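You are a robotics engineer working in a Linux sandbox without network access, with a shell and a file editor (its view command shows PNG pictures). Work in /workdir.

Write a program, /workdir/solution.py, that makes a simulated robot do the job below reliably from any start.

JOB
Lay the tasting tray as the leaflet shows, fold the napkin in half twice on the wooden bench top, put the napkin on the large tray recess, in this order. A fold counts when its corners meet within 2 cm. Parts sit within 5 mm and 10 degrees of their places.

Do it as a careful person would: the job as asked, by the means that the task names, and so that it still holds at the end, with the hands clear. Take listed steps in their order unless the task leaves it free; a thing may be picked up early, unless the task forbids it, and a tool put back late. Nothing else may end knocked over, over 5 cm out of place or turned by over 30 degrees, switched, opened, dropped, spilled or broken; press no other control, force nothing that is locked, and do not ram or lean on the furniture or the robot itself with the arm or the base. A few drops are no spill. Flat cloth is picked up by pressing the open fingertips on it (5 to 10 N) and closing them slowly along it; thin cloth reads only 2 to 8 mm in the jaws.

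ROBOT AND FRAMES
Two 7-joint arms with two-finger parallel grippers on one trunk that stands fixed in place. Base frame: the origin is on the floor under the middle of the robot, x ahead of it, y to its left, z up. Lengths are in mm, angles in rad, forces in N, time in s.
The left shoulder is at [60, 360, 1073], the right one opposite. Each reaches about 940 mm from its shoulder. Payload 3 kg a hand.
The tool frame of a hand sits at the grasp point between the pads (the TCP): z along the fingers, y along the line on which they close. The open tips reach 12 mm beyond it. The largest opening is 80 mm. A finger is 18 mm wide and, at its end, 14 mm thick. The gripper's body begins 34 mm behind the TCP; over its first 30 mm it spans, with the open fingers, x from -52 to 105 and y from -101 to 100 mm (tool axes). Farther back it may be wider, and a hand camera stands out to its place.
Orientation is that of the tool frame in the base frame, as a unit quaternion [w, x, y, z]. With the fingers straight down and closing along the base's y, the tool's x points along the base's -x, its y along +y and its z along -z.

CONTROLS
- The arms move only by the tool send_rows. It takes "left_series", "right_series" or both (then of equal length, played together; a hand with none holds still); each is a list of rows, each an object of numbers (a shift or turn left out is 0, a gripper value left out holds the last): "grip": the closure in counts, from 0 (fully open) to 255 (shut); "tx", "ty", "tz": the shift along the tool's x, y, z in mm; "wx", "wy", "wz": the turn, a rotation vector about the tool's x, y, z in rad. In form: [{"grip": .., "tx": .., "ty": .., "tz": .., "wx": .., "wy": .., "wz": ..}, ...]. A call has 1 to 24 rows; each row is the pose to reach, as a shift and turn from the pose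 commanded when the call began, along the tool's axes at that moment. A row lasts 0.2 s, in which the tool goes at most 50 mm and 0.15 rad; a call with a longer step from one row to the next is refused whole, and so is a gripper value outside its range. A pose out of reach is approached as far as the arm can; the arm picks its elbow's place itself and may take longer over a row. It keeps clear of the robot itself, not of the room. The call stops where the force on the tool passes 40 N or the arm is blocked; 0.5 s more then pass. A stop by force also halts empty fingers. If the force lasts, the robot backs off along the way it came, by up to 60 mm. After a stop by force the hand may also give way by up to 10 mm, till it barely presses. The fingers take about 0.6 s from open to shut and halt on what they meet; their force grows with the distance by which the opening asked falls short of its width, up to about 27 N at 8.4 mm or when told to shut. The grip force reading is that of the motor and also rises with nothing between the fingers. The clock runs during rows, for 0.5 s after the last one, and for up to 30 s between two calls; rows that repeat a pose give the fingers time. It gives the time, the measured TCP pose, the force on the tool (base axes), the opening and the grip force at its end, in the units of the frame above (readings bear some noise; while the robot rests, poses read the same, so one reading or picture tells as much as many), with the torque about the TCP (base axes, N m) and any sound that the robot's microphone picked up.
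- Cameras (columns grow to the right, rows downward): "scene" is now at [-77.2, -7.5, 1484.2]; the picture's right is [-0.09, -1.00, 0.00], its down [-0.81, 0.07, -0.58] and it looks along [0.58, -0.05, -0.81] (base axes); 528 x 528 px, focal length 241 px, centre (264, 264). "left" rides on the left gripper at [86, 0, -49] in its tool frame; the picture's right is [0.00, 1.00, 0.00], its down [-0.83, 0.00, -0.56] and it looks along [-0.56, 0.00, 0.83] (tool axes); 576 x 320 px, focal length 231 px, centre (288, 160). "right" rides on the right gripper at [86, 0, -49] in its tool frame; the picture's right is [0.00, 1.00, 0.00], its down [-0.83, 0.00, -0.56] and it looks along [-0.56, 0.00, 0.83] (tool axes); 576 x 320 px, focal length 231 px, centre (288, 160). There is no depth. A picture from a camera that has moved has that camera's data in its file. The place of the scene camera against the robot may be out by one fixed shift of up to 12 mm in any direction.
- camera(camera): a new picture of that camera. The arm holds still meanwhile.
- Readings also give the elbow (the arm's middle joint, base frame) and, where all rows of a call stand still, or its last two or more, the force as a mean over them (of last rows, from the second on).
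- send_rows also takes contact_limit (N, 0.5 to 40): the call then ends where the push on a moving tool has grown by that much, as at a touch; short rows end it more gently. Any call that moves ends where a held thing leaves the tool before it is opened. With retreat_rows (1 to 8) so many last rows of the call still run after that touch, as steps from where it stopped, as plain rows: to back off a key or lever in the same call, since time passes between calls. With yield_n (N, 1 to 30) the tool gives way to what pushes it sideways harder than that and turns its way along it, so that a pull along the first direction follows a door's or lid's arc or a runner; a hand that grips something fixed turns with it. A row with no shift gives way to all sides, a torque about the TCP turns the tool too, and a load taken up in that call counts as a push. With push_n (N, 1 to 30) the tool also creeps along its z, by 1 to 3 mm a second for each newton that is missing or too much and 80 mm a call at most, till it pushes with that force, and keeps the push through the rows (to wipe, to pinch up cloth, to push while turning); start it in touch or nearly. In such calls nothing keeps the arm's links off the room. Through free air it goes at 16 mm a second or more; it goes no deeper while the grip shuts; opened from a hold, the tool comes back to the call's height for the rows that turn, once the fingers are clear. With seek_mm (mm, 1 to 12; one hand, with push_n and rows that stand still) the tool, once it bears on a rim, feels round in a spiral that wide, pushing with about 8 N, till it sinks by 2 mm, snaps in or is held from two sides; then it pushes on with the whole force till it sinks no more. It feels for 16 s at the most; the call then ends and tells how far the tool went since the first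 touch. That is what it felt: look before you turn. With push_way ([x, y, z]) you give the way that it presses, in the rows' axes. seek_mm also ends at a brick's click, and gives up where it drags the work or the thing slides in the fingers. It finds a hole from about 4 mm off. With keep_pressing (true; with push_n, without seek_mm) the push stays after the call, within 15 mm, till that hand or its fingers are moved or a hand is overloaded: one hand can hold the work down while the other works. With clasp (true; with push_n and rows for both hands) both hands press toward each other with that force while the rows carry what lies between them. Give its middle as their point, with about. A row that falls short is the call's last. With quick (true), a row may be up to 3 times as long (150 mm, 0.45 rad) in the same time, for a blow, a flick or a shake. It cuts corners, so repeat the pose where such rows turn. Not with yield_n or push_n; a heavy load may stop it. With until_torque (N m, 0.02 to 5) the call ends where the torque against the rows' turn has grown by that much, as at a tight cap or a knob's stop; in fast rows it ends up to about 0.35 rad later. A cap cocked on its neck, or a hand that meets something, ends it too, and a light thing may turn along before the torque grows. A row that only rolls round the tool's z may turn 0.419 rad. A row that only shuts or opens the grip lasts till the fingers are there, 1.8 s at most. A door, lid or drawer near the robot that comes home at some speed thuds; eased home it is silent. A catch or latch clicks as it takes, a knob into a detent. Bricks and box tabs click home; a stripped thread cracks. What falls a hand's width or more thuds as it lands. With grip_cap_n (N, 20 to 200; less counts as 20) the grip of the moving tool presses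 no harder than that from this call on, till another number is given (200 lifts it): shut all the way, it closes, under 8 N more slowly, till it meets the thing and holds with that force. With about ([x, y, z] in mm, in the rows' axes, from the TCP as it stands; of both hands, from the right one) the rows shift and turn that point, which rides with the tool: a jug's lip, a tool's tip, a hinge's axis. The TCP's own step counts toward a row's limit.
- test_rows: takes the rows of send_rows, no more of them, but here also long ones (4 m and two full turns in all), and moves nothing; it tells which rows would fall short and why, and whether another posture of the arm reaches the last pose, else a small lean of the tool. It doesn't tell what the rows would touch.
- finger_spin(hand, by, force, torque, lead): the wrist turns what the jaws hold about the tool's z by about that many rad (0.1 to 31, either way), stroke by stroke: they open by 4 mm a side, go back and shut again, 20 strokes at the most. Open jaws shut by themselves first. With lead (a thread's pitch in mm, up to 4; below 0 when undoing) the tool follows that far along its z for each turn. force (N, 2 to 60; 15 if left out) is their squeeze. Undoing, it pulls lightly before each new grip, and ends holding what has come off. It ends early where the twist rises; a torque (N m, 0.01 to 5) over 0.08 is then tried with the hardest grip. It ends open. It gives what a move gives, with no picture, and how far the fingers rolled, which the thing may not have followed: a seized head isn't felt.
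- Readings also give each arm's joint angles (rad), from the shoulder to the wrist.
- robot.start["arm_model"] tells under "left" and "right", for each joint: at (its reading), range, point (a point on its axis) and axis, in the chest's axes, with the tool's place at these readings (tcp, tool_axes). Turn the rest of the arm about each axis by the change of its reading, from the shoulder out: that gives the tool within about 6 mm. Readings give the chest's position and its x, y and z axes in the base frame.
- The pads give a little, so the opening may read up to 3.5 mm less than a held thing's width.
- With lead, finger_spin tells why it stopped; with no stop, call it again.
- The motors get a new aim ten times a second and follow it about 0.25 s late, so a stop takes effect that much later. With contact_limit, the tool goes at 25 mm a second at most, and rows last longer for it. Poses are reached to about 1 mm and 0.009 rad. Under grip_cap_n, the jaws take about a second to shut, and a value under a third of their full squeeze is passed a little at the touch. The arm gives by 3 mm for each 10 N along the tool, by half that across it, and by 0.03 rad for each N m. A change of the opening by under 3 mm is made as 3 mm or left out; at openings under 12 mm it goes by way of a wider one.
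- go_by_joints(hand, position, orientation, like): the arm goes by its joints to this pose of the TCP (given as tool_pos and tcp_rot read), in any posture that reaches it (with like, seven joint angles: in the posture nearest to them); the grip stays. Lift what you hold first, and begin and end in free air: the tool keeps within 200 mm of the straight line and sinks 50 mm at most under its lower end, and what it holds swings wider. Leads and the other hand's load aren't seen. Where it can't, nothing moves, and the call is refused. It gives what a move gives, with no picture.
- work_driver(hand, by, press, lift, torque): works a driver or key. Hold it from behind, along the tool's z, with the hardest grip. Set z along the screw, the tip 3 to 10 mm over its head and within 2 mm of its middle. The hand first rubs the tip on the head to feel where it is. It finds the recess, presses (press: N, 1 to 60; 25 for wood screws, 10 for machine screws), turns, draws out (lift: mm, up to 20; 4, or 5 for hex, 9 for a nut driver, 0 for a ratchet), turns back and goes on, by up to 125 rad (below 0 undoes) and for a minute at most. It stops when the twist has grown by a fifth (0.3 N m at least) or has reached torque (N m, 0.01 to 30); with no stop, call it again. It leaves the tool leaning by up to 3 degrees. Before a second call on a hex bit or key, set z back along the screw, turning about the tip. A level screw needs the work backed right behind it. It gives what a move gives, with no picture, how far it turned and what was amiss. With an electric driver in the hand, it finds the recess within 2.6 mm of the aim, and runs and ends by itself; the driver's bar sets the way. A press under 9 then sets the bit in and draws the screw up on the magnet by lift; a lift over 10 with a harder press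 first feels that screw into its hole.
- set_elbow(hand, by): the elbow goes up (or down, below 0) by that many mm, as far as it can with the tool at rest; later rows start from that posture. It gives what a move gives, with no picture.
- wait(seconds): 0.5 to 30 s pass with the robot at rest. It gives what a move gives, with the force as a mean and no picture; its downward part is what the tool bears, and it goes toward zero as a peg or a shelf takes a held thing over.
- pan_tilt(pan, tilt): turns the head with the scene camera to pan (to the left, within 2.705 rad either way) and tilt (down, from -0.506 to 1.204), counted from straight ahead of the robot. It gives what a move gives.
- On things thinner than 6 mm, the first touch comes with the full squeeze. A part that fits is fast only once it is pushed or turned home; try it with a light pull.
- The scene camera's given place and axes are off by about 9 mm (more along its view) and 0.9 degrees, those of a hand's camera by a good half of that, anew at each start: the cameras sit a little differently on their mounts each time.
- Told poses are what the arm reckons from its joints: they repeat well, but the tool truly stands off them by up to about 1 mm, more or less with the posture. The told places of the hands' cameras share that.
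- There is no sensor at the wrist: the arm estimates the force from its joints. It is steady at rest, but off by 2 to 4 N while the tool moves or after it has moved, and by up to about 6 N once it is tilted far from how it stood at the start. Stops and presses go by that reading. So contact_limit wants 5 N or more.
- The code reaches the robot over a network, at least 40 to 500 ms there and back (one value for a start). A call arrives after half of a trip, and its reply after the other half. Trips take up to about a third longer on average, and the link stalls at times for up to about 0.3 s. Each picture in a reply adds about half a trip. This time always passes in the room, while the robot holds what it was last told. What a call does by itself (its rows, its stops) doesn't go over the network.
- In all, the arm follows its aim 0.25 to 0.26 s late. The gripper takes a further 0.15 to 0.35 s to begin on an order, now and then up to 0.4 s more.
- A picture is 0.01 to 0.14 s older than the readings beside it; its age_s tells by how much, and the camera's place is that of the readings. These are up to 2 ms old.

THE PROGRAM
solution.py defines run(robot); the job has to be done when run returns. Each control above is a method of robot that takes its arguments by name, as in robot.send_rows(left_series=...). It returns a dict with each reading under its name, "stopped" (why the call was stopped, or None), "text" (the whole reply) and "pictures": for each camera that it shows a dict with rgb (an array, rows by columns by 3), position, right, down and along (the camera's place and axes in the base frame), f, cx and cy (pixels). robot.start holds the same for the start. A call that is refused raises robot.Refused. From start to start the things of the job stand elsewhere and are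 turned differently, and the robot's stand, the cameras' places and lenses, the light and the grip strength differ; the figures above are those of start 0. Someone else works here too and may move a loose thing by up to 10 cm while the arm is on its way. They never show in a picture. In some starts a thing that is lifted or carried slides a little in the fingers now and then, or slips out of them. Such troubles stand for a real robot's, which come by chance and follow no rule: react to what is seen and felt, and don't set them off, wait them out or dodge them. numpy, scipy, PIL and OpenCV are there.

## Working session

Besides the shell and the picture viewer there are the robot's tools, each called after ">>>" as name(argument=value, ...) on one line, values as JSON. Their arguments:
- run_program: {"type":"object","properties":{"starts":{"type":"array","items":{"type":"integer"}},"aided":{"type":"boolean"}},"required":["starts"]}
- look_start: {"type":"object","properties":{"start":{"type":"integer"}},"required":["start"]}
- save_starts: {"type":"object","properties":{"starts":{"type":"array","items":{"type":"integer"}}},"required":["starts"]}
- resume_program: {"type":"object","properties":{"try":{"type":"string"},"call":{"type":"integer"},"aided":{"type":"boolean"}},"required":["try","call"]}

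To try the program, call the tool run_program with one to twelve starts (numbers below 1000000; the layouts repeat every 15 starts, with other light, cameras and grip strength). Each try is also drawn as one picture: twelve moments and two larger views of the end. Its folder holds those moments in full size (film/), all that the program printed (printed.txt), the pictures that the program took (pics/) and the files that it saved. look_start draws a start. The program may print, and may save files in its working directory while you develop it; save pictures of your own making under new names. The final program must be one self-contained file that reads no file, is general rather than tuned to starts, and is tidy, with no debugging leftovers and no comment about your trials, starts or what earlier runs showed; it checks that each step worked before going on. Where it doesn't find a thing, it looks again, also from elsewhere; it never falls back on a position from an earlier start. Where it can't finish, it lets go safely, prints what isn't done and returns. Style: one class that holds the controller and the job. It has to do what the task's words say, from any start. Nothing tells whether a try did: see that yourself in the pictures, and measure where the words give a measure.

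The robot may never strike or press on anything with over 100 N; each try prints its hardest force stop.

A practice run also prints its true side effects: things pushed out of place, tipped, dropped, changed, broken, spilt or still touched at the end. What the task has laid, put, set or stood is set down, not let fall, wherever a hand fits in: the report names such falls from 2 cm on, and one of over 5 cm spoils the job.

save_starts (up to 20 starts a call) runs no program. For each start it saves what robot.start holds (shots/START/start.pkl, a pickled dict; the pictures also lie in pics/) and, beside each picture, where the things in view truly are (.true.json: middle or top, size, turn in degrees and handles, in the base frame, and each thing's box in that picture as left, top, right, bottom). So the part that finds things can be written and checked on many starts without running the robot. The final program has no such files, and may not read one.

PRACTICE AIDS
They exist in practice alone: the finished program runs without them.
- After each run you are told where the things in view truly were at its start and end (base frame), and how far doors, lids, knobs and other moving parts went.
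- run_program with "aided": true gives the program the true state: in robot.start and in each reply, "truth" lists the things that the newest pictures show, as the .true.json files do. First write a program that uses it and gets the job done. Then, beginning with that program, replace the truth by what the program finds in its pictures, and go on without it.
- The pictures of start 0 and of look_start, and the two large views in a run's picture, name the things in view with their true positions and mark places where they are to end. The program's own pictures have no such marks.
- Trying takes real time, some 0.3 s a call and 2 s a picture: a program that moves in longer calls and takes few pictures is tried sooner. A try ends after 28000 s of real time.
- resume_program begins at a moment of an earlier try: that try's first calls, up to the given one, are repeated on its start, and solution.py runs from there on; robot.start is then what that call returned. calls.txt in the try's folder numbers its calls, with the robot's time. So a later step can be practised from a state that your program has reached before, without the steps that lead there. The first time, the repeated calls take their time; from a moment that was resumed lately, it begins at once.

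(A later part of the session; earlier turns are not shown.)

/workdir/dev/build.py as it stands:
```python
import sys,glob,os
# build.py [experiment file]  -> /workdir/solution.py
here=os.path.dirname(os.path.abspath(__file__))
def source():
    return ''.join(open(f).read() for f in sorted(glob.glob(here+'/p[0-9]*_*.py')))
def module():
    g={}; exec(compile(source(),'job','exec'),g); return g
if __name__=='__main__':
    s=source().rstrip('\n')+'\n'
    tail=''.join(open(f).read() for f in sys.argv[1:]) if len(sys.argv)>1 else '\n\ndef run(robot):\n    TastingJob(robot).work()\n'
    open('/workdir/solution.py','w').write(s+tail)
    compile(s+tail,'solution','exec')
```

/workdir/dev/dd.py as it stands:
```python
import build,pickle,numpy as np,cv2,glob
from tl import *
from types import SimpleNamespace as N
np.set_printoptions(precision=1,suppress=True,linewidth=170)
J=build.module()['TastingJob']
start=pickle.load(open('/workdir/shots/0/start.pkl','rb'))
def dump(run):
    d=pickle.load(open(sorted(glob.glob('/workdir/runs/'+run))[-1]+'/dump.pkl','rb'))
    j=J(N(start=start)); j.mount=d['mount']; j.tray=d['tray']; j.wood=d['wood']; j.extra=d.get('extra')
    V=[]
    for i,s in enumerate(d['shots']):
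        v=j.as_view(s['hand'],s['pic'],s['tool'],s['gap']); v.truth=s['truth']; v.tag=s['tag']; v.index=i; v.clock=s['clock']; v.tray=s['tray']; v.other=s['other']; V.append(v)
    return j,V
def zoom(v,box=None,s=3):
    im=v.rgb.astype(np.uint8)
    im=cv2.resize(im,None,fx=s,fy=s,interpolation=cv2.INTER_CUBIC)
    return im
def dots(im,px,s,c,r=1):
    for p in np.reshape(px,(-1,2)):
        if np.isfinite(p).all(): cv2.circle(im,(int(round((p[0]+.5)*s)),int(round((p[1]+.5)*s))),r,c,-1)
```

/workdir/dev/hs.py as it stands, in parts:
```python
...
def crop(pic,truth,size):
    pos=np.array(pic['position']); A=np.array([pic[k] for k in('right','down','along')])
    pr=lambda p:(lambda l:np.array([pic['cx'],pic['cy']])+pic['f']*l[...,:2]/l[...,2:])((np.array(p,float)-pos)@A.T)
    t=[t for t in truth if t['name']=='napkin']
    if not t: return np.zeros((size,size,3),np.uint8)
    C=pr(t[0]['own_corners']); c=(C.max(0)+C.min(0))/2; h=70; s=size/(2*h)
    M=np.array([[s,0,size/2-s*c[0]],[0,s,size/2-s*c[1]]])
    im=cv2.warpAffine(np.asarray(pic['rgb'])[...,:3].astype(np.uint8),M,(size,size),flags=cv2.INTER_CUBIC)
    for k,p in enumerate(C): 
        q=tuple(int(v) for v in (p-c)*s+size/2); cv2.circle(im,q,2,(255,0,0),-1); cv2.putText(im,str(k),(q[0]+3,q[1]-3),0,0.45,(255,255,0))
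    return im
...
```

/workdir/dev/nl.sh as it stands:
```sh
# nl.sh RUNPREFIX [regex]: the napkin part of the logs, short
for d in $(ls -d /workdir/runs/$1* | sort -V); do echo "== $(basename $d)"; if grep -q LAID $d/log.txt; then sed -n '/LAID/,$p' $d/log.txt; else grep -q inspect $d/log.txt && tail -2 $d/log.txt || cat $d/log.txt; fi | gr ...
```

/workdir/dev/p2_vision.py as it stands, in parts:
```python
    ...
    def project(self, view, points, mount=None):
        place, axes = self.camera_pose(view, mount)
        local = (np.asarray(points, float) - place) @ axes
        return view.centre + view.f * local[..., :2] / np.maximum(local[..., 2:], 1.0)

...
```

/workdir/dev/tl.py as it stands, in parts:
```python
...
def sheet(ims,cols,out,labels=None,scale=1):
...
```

View /tmp/a.png

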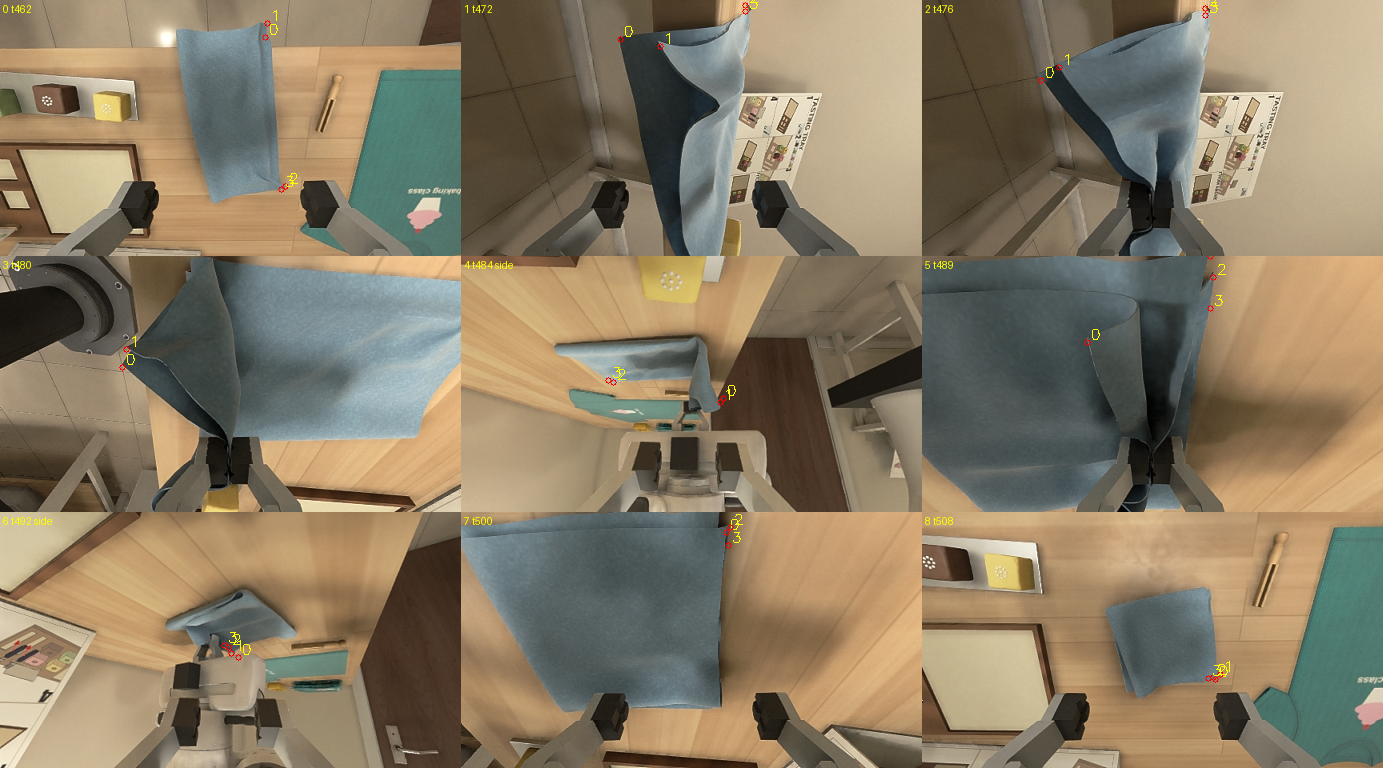

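```bash
cd /workdir/dev
cp e_u.py e_f2.py
cat > pv.py <<'E'
import sys
from dd import *
# pv.py cols scale RUN:time:hand ... : the picture nearest to a time (hand l, r, or s for the scene crop)
import hs
ims=[];lab=[];C={}; s=float(sys.argv[2])
for a in sys.argv[3:]:
    run,t,h=a.split(':'); run=run if 'start' in run else run.replace('_','_start')
    if run not in C: C[run]=dump(run)
    j,V=C[run]
    if h=='s':
        e=min(j.extra,key=lambda e:abs(e[1]-float(t))); ims.append(hs.crop(e[2],e[3],int(320*s))); lab.append(a); continue
    v=min((v for v in V if v.hand[0]==h),key=lambda v:abs(v.clock-float(t)))
    im=np.clip(zoom(v,s=s)*(200/np.percentile(v.rgb[...,0],85)),0,255).astype(np.uint8)
    for tt in v.truth:
        if tt['name']=='napkin':
            for k,p in enumerate(j.project(v,np.array(tt['own_corners'],float))):
                q=tuple(int(x) for x in np.clip((p+.5)*s,-999,9999)); cv2.circle(im,q,3,(255,0,0),1); cv2.putText(im,str(k),(q[0]+3,q[1]-3),0,0.5,(255,255,0))
    ims.append(im); lab.append('%s t%.0f %s'%(run[4:],v.clock,v.tag[:14]))
sheet(ims,int(sys.argv[1]),'/tmp/a.png',lab,1)
E
for s in 4 7 14 0 1; do echo == $s; bash nl.sh 032_start$s "pinch |hangs|caught|hung" 95 | grep -v == | cut -c1-95 | head -32 | awk '{printf "%s | ",$0} NR%2==0{print ""}'; done | sed 's/True//g; s/pinch/p/g' | cut -c1-200 | head -70
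```

```text
== 4
210 p l  [809. 70. 754.] y21 p7 gap 2.0 c2@69 c1@112 | 222 hung ('l',2.0,'c2@79 c1@235') | 
234 hangs [24. 66. -341.] [[2.0,3.0,-7.0],[48.0,-17.0,94.0]] | 244 caught 2.0 y70 c0@31 c3@91 | 
262 hung ('l',2.0,'c2@78 c1@224') ('r',2.0,'c0@31 c3@244') | 304 p l  [721. 109. 753.] y-8 p0 gap 2.0 c3@12 c1@27 | 
320 hung ('l',1.9,'c3@11 c0@256') ('r',2.0,'c0@30 c3@246') | 340 hung ('l',1.9,'c3@11 c0@257') ('r',2.0,'c0@30 c3@246') | 
361 hung ('l',1.9,'c3@11 c0@256') ('r',2.0,'c0@30 c3@245') | 422 p l  [618. 31. 754.] y91 p-0 gap 2.6 c0@99 c1@114 | 
433 hung ('l',2.6,'c0@103 c2@143') | 446 hangs [29. -49. -275.] [[10.0,12.0,2.0],[-62.0,46.0,134.0]] | 
451 hung ('l',2.6,'c0@102 c2@143') | 461 hangs [35. -43. -268.] [[5.0,6.0,-4.0],[-69.0,38.0,128.0]] | 
470 caught 1.9 y100 c3@31 c1@129 | 486 hung ('l',2.6,'c2@136 c1@145') ('r',1.9,'c3@28 c0@266') | 
523 p l  [699. 165. 753.] y-5 p1 gap 2.0 c0@17 c1@91 | 539 hung ('l',2.0,'c0@15 c3@238') ('r',1.9,'c3@26 c0@249') | 
558 hung ('l',2.0,'c0@15 c3@240') ('r',1.9,'c3@26 c0@250') | 577 hung ('l',2.0,'c0@15 c3@240') ('r',1.9,'c3@27 c0@250') | 
639 p l  [688. 161. 753.] y-119 p0 gap 2.0 c1@53 c3@62 | 650 hung ('l',1.9,'c3@79 c0@230') | 
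662 hangs [-23. -31. -334.] [[11.0,12.0,-15.0],[-26.0,73.0,57.0]] | 672 caught 1.9 y70 c1@39 c2@82 | 
688 hung ('l',1.9,'c3@79 c0@210') ('r',1.9,'c1@40 c0@237') | 728 p l  [654. 112. 753.] y-3 p-0 gap 2.2 c2@19 c0@153 | 
747 hung ('l',2.2,'c2@17 c1@268') ('r',1.9,'c1@31 c0@238') | 789 p r  [632. 73. 754.] y12 p0 gap 1.9 c1@10 c0@65 | 
849 p l  [799. 132. 754.] y-24 p0 gap 6.1 c1@131 c2@145 | 861 hung ('l',2.7,'c1@150 c3@153') | 
== 7
342 p l  [856. 304. 754.] y-81 p7 gap 3.2 c3@69 c1@83 | 353 hung ('l',3.1,'c3@78 c0@156') | 
364 hangs [-12. -71. -296.] [[-7.0,11.0,-0.0],[43.0,23.0,25.0]] | 367 hung ('l',3.1,'c3@77 c0@157') | 
376 hangs [-18. -61. -283.] [[-0.0,2.0,-13.0],[50.0,13.0,12.0]] | 386 caught 1.6 y100 c2@21 c1@44 | 
400 hung ('l',3.1,'c3@78 c0@161') ('r',1.6,'c1@44 c0@253') | 434 p l  [680. 260. 752.] y-18 p0 gap 2.0 c2@21 c0@88 | 
452 hung ('l',2.2,'c2@19 c3@283') ('r',1.6,'c1@43 c0@259') | 468 hung ('l',2.2,'c2@19 c3@283') ('r',1.6,'c1@42 c0@253') | 
485 hung ('l',2.2,'c2@18 c3@282') ('r',1.6,'c1@43 c0@251') | 518 p r  [657. 139. 754.] y30 p0 gap 2.5 c1@19 c0@49 | 
560 p l  [808. 213. 752.] y-23 p0 gap 2.7 c3@140 c2@140 | 571 hung ('l',2.7,'c2@145 c1@155') | 
607 p l  [695. 179. 754.] y10 p0 gap 8.6 c3@122 c1@122 | 616 hung ('l',2.5,'c3@126 c1@147') | 
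627 hangs [4. -65. -211.] [[27.0,110.0,52.0],[34.0,95.0,66.0]] | 632 hung ('l',2.5,'c3@126 c1@147') | 
640 hangs [-8. -20. -175.] [[38.0,64.0,16.0],[46.0,49.0,30.0]] | 650 caught 2.2 y55 c0@62 c2@75 | 
662 hung ('l',2.5,'c3@125 c1@144') ('r',2.2,'c2@69 c1@184') | 698 p l  [802. 237. 754.] y-16 p0 gap 2.5 c3@25 c0@38 | 
711 hung ('l',2.5,'c3@56 c0@134') ('r',2.2,'c2@77 c1@172') | 728 hung ('l',2.5,'c3@56 c0@129') ('r',2.2,'c2@77 c1@172') | 
744 hung ('l',2.5,'c3@56 c0@129') ('r',2.2,'c2@78 c1@171') | 797 p l  [757. 198. 754.] y-87 p0 gap 2.0 c0@30 c2@63 | 
807 hung ('l',2.0,'c2@84 c1@147') | 818 hangs [22. 16. -242.] [[-7.0,20.0,-13.0],[16.0,9.0,77.0]] | 
822 hung ('l',2.0,'c2@84 c1@147') | 831 hangs [22. 15. -241.] [[-7.0,22.0,-13.0],[16.0,11.0,76.0]] | 
841 caught 1.8 y55 c0@36 c3@64 | 854 hung ('l',2.0,'c2@85 c1@153') ('r',1.8,'c0@38 c3@231') | 
== 14
221 p l  [793. 125. 754.] y24 p0 gap 2.1 c2@61 c1@102 | 232 hung ('l',2.1,'c2@78 c3@234') | 
243 hangs [25. 55. -316.] [[7.0,9.0,-5.0],[-44.0,-54.0,81.0]] | 246 hung ('l',2.1,'c2@77 c3@233') | 
255 hangs [27. 63. -316.] [[4.0,2.0,-4.0],[-47.0,-62.0,81.0]] | 264 caught 2.1 y70 c0@38 c1@102 | 
280 hung ('l',2.1,'c2@74 c1@223') ('r',2.1,'c0@39 c1@254') | 315 p l  [719. 137. 753.] y-7 p0 gap 2.1 c3@14 c1@16 | 
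330 hung ('l',1.8,'c3@14 c0@269') ('r',2.1,'c0@39 c1@258') | 370 p r False [633. 139. 802.] y38 p0 gap 34.5 c0@66 c1@85 | 
390 p r  [637. 142. 753.] y36 p1 gap 2.4 c0@27 c1@44 | 436 p l  [773. 191. 754.] y-31 p1 gap 10.8 c3@141 c0@145 | 
448 hung ('l',2.4,'c3@149 c0@161') | 491 p l  [690. 258. 754.] y-60 p0 gap 2.1 c1@63 c3@86 | 
501 hung ('l',2.1,'c1@80 c2@234') | 512 hangs [62. -41. -343.] [[-2.0,4.0,-15.0],[-32.0,14.0,67.0]] | 
521 caught 1.8 y100 c3@34 c0@58 | 536 hung ('l',2.1,'c1@80 c2@210') ('r',1.8,'c3@32 c2@254') | 
572 p l False [715. 153. 802.] y-28 p0 gap 31.8 c0@62 c2@66 | 591 p l  [721. 149. 753.] y-29 p1 gap 2.4 c0@19 c2@25 | 
606 hung ('l',2.4,'c0@19 c3@246') ('r',1.8,'c3@28 c2@242') | 622 hung ('l',2.4,'c0@19 c3@246') ('r',1.8,'c3@27 c2@246') | 
640 hung ('l',2.4,'c0@20 c3@246') ('r',1.8,'c3@28 c2@247') | 696 p l  [800. 164. 753.] y-104 p-0 gap 2.1 c0@49 c1@145 | 
706 hung ('l',2.1,'c0@113 c1@170') | 717 hangs [4. -24. -313.] [[5.0,4.0,-1.0],[-33.0,-55.0,58.0]] | 
721 hung ('l',2.1,'c0@113 c1@169') | 730 hangs [4. -21. -311.] [[7.0,1.0,-3.0],[-32.0,-57.0,56.0]] | 
739 caught 2.1 y100 c2@28 c3@77 | 754 hung ('l',2.1,'c0@136 c1@156') ('r',2.1,'c2@27 c3@220') | 
791 p l  [758. 107. 753.] y-22 p0 gap 9.6 c3@34 c1@80 | 804 hung ('l',9.6,'c3@52 c2@222') ('r',2.1,'c2@27 c3@224') | 
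== 0
386 p l  [796. 161. 754.] y20 p0 gap 2.7 c2@50 c1@114 | 396 hung ('l',2.7,'c2@66 c1@221') | 
407 hangs [36. 37. -347.] [[0.0,6.0,-6.0],[30.0,-34.0,86.0]] | 416 caught 1.7 y100 c0@24 c3@85 | 
432 hung ('l',3.1,'c2@62 c1@214') ('r',1.7,'c0@24 c3@267') | 466 p l  [720. 180. 754.] y-18 p0 gap 2.0 c3@12 c1@21 | 
482 hung ('l',2.0,'c3@12 c0@285') ('r',1.7,'c0@18 c3@281') | 515 p r  [598. 170. 754.] y9 p0 gap 2.0 c0@19 c1@53 | 
569 p l  [798. 197. 754.] y-105 p0 gap 10.5 c3@69 c2@84 | 579 hung ('l',10.2,'c3@78 c0@211') | 
589 hangs [-6. -85. -337.] [[-6.0,3.0,-8.0],[48.0,71.0,57.0]] | 599 caught 1.7 y100 c1@34 c2@77 | 
614 hung ('l',10.2,'c3@78 c0@208') ('r',1.7,'c1@25 c2@259') | 649 p l  [703. 147. 754.] y-7 p0 gap 2.0 c2@17 c0@68 | 
663 hung ('l',2.0,'c2@17 c1@211') ('r',1.7,'c1@32 c2@244') | 734 p l  [724. 180. 755.] y-216 p-0 gap 2.0 c0@61 c3@102 | 
744 hung ('l',2.0,'c0@160 c1@164') | 754 hangs [3. -25. -232.] [[15.0,97.0,9.0],[-52.0,31.0,39.0]] | 
759 hung ('l',2.0,'c0@160 c1@163') | 767 hangs [20. 60. -220.] [[-1.0,12.0,-3.0],[-68.0,-54.0,28.0]] | 
777 caught 2.4 y55 c2@23 c0@91 | 791 hung ('l',2.0,'c1@158 c0@159') ('r',2.4,'c2@24 c0@190') | 
828 p l  [684. 216. 754.] y-11 p0 gap 2.0 c3@13 c0@47 | 842 hung ('l',2.0,'c3@13 c2@267') ('r',2.4,'c2@23 c1@258') | 
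909 p l  [634. 225. 754.] y-95 p-0 gap 2.7 c0@49 c2@85 | 918 hung ('l',2.7,'c2@83 c1@181') | 
929 hangs [-14. -106. -272.] [[42.0,111.0,20.0],[-28.0,39.0,24.0]] | 933 hung ('l',2.7,'c2@84 c1@181') | 
941 hangs [-21. -96. -251.] [[48.0,100.0,-1.0],[-22.0,28.0,3.0]] | 950 caught 1.7 y55 c0@17 c1@94 | 
964 hung ('l',2.7,'c2@92 c1@194') ('r',1.7,'c0@17 c2@207') | 1004 p l  [692. 232. 754.] y-19 p-0 gap 2.0 c3@17 c1@20 | 
== 1
145 p l  [780. 139. 754.] y44 p0 gap 2.7 c2@43 c1@107 | 156 hung ('l',2.2,'c2@54 c1@218') | 
169 hangs [-21. 59. -313.] [[3.0,6.0,-10.0],[93.0,-32.0,87.0]] | 174 hung ('l',2.2,'c2@54 c1@218') | 
```

```bash
cd /workdir; ls dev; wc -l dev/p*.py
```

```text
base0.py
build.py
cal.pkl
cv.py
data.py
dd.py
e_1.py
e_2.py
e_3.py
e_4.py
e_5.py
e_6.py
e_7.py
e_8.py
e_9.py
e_cloth.py
e_collect.py
e_f2.py
e_lay.py
e_log.py
e_m.py
e_q.py
e_u.py
e_ul.py
f2v.py
fake.py
hg.py
hh.py
hs.py
lg.sh
lv.py
mr.py
mv.py
nl.sh
ns.py
old2_p6.txt
old2_p7.txt
old3_p6.txt
old3_p7.txt
old_p6.txt
old_p7.txt
p0_head.py
p1_motion.py
p2_vision.py
p3_tray.py
p4_parts.py
p5_lay.py
p6_cloth.py
p7_fold.py
pv.py
rb.py
rv.py
seq.py
show.py
sv.py
t_card.py
t_choc.py
t_col.py
t_h.py
t_heap.py
t_hold.py
t_hold2.py
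t_hold3.py
t_ik.py
t_lane.py
t_like.py
t_pad.py
t_parts.py
t_r.py
t_route.py
t_shape.py
t_track.py
t_tray.py
t_tray2.py
tl.py
tv.py
z.py
zz.py
    39 dev/p0_head.py
   204 dev/p1_motion.py
    98 dev/p2_vision.py
   114 dev/p3_tray.py
   286 dev/p4_parts.py
   583 dev/p5_lay.py
   247 dev/p6_cloth.py
   250 dev/p7_fold.py
    19 dev/pv.py
  1840 total
```

```bash
cd /workdir/dev; cat p0_head.py p1_motion.py
```

```text
"""Lays the tasting tray, spreads and folds the napkin, and puts it in the large recess.

Lengths are in mm and angles in degrees, in the robot's base frame unless said otherwise.
"""
import itertools
from types import SimpleNamespace as Record

import cv2
import numpy as np
from scipy import ndimage
from scipy.optimize import least_squares
from scipy.spatial import cKDTree
from scipy.spatial.transform import Rotation


class TastingJob:
    """The controller of both arms, what the cameras find, and the steps of the job."""

    class Trouble(Exception):
        """A step did not go as planned."""

    HANDS = ("left", "right")
    UP = np.array([0.0, 0.0, 1.0])
    CAMERA_IN_TOOL = np.array([86.0, 0.0, -49.0])
    TIP = 12.0
    EASY_POSTURE = np.array([0.0, 0.2, 0.0, 1.9, 0.0, 1.1, 0.0])

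    def __init__(self, robot):
        self.robot = robot
        self.state = robot.start
        self.model = robot.start["arm_model"]
        self.mount = {hand: np.zeros(6) for hand in self.HANDS}
        self.wood = {}
        self.tray = None
        self.loose = {}
        self.laid = {}
        self.lane = None
        self.brink = None

    # ------------------------------------------------------------------ geometry

    @staticmethod
    def turn(axis, degrees):
        """The rotation matrix about an axis, given as a letter or a vector."""
        axis = np.eye(3)["xyz".index(axis)] if isinstance(axis, str) else np.asarray(axis, float)
        return cv2.Rodrigues(axis / np.linalg.norm(axis) * np.radians(degrees))[0]

    @classmethod
    def facing(cls, yaw=0.0, pitch=0.0, roll=0.0):
        """A tool orientation. At zero the fingers point down and the camera is on the robot's side;
        pitch swings the fingers away from the camera, roll swings them along the closing line."""
        return cls.turn("z", yaw) @ cls.turn("y", -pitch) @ cls.turn("x", roll) @ np.diag([-1.0, 1.0, -1.0])

    @staticmethod
    def unit(vector):
        vector = np.asarray(vector, float)
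        return vector / np.maximum(np.linalg.norm(vector, axis=-1, keepdims=True), 1e-9)

    @staticmethod
    def wrap(degrees, period=360.0):
        return (degrees + period / 2) % period - period / 2

    @staticmethod
    def heading(vector):
        return float(np.degrees(np.arctan2(vector[1], vector[0])))

    # ------------------------------------------------------------------ kinematics

    def forward(self, hand, angles):
        """The tool's pose at these joint angles, and a point and the axis of each joint."""
        arm = self.model[hand]
        rot, shift = np.eye(3), np.array(self.state["chest position"], float)
        points, axes = np.zeros((7, 3)), np.zeros((7, 3))
        for i in range(7):
            point, axis = np.array(arm["point"][i]), np.array(arm["axis"][i])
            points[i], axes[i] = rot @ point + shift, rot @ axis
            rot = rot @ cv2.Rodrigues(axis * (angles[i] - arm["at"][i]))[0]
            shift = points[i] - rot @ point
        return rot @ np.array(arm["tcp"]) + shift, rot @ np.array(arm["tool_axes"]).T, points, axes

    def posture(self, hand, place, rot, seed=None):
        """Joint angles with the elbow up that reach a pose well inside the limits, or None."""
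        low, high = np.array(self.model[hand]["range"]).T + np.array([[0.1], [-0.1]])
        low[3] = 0.62
        if seed is None:
            starts = [np.r_[self.EASY_POSTURE[:6], wrist] for wrist in np.linspace(low[6], high[6], 7)[1::2]]
            starts.sort(key=lambda q: -np.trace(self.forward(hand, q)[1].T @ rot))
        else:
            starts = [np.array(seed, float)]
        pull = np.array([0.0, 0.0, 1.0, 0.0, 0.5, 0.0, 0.0])
        for angles in starts[:2]:
            for step in range(60):
                here, frame, points, axes = self.forward(hand, angles)
                error = np.r_[(place - here) / 300, cv2.Rodrigues(rot @ frame.T)[0].ravel()]
                if step > 12 and np.linalg.norm(error) < 0.002:
                    return angles
                jacobian = np.r_[np.cross(axes, here - points).T / 300, axes.T]
                stuck = ((angles <= low) | (angles >= high)) & ((jacobian.T @ error > 0) == (angles >= high))
                jacobian[:, stuck] = 0
                inverse = jacobian.T @ np.linalg.inv(jacobian @ jacobian.T + 0.002 * np.eye(6))
                change = inverse @ error
                if step < 12:
                    change -= 0.3 * (np.eye(7) - inverse @ jacobian) @ (pull * angles)
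                angles = np.clip(angles + change * min(1.0, 0.5 / (np.abs(change).max() + 1e-9)), low, high)
        return None

    # ------------------------------------------------------------------ moving

    def pose(self, hand):
        w, x, y, z = self.state[hand + "_tcp_rot"]
        return np.array(self.state[hand + "_tool_pos"], float), Rotation.from_quat([x, y, z, w]).as_matrix()

    def gap(self, hand):
        return float(self.state[hand + "_finger_gap"])

    def joints(self, hand):
        return np.array(self.state[hand + "_joint angles"], float)

    def call(self, control, **arguments):
        """Runs a control, keeps its readings and tells whether it ran to its end."""
        self.state = getattr(self.robot, control)(**arguments)
        return not self.state["stopped"]

    @staticmethod
    def counts(gap):
        return float(np.clip(255 * (1 - gap / 80), 0, 255))

    def follow(self, paths, step=38.0, swing=0.12, **options):
        """Takes one or both hands through lists of poses, in step with each other, and tells whether they
        got to the end. A pose is (place, orientation) or (place, orientation, finger gap)."""
        trail = {hand: [] for hand in paths}
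        last = {hand: self.pose(hand) for hand in paths}
        for poses in zip(*paths.values()):
            legs = {hand: (np.asarray(pose[0], float) - last[hand][0],
                           Rotation.from_matrix(last[hand][1].T @ pose[1]).as_rotvec())
                    for hand, pose in zip(paths, poses)}
            count = 1 + int(max(max(np.linalg.norm(d) / step, np.linalg.norm(w) / swing) for d, w in legs.values()))
            for hand, pose in zip(paths, poses):
                (place, rot), (shift, spin) = last[hand], legs[hand]
                trail[hand] += [(place + shift * t, rot @ cv2.Rodrigues(spin * t)[0], *pose[2:])
                                for t in np.arange(1, count + 1) / count]
                last[hand] = (np.asarray(pose[0], float), pose[1])
        total = len(next(iter(trail.values())))
        for batch in np.array_split(np.arange(total), -(-total // 22)):
            series = {}
            for hand in paths:
                place, rot = self.pose(hand)
                rows = []
                for index in batch:
                    there, frame, *gap = trail[hand][index]
                    values = np.r_[rot.T @ (there - place), Rotation.from_matrix(rot.T @ frame).as_rotvec()]
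                    rows.append(dict(zip(("tx", "ty", "tz", "wx", "wy", "wz"), values.tolist())))
                    if gap:
                        rows[-1]["grip"] = self.counts(gap[0])
                series[hand + "_series"] = rows
            if not self.call("send_rows", **series, **options):
                return False
            for hand in paths:
                (place, rot), (there, frame, *_) = self.pose(hand), trail[hand][batch[-1]]
                if np.linalg.norm(there - place) > 10 or Rotation.from_matrix(rot.T @ frame).magnitude() > 0.1:
                    return False
        return True

    def line(self, hand, place, rot=None, **options):
        """A straight move; tells whether it ran to its end."""
        return self.follow({hand: [(place, self.pose(hand)[1] if rot is None else rot)]}, **options)

    def settle(self, hand, place, rot, within=0.5):
        """Takes out what is left of the error after a move."""
        for _ in range(3):
            here, frame = self.pose(hand)
            if np.linalg.norm(place - here) < within and Rotation.from_matrix(frame.T @ rot).magnitude() < 0.007:
                return
            self.line(hand, place, rot, step=10)

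    def set_gap(self, hand, gap, rows=1, **options):
        gaps = np.linspace(self.gap(hand), gap, rows + 1)[1:]
        return self.call("send_rows", **{hand + "_series": [{"grip": self.counts(g)} for g in gaps]}, **options)

    def jump(self, hand, place, rot):
        """A move by the joints through free air, into the posture with the elbow up."""
        place = np.asarray(place, float)
        angles = self.posture(hand, place, rot)
        if angles is None:
            return False
        x, y, z, w = Rotation.from_matrix(rot).as_quat().tolist()
        try:
            return self.call("go_by_joints", hand=hand, position=place.tolist(), orientation=[w, x, y, z],
                             like=angles.tolist())
        except self.robot.Refused:
            return False

    def hand_boxes(self, gap):
        """The fingers, body and camera as boxes (low corner, high corner) in the tool's frame."""
        boxes = [((-52, -101, -140), (45, 101, -34)), ((0, -32, -140), (106, 32, -34))]
        for top, end, thick in ((-6, self.TIP, 14), (-12, -6, 18), (-18, -12, 22), (-34, -18, 30)):
            boxes += [((-10, gap / 2, top), (10, gap / 2 + thick, end)), ((-10, -gap / 2 - thick, top), (10, -gap / 2, end))]
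        return np.array(boxes, float)

    def hand_depth(self, rot, gap=80.0, boxes=slice(None)):
        """How far the lowest point of the hand lies below the TCP."""
        low, high = np.moveaxis(self.hand_boxes(gap)[boxes], 1, 0)
        return float(np.maximum(-low * rot[2], -high * rot[2]).sum(1).max())

    def clearance(self, place, rot, gap, points):
        """The least distance from the hand to any of the points; below zero where one is inside it."""
        if len(points) == 0:
            return np.inf
        low, high = np.moveaxis(self.hand_boxes(gap), 1, 0)
        local = ((points - place) @ rot)[:, None]
        outside = np.maximum(low - local, local - high)
        return float((np.linalg.norm(np.maximum(outside, 0), axis=-1) + np.minimum(outside.max(-1), 0)).min())

    def travel(self, hand, place, rot):
        """Takes an empty hand to a pose, passing above all that stands on the bench."""
        place = np.asarray(place, float)
        if self.posture(hand, place, rot) is None:
            return False
        here, frame = self.pose(hand)
        ceiling = (self.bench if self.tray is not None else place[2] - 300) + 85
        floor = ceiling + max(self.hand_depth(rot), self.hand_depth(frame))
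        spin = self.posture(hand, place, rot, self.joints(hand))
        near = (spin is not None and np.linalg.norm(place - here) < 250 and abs(self.joints(hand)[2]) < 0.7
                and np.abs(spin - self.joints(hand)).max() < 1.2)
        floor += 0 if near else 35
        above = [np.r_[point[:2], max(point[2], floor)] for point in (here, place)]
        if near:
            return self.follow({hand: [(above[0], frame), (above[1], rot), (place, rot)]})
        if here[2] < floor - 1:
            self.line(hand, above[0], frame)
        if not self.jump(hand, above[1], rot):
            return False
        return above[1][2] < place[2] + 1 or self.line(hand, place, rot)

    def park(self, hand):
        """Takes a hand out of the other one's way."""
        home = np.array([430.0, 450.0 if hand == "left" else -450.0, 1030.0])
        if np.linalg.norm(self.pose(hand)[0] - home) > 20 and not self.travel(hand, home, self.facing()):
            self.follow({hand: [(np.r_[self.pose(hand)[0][:2], home[2]], self.pose(hand)[1]), (home, self.facing())]})

    def take_turn(self, hand):
        self.park("right" if hand == "left" else "left")
```

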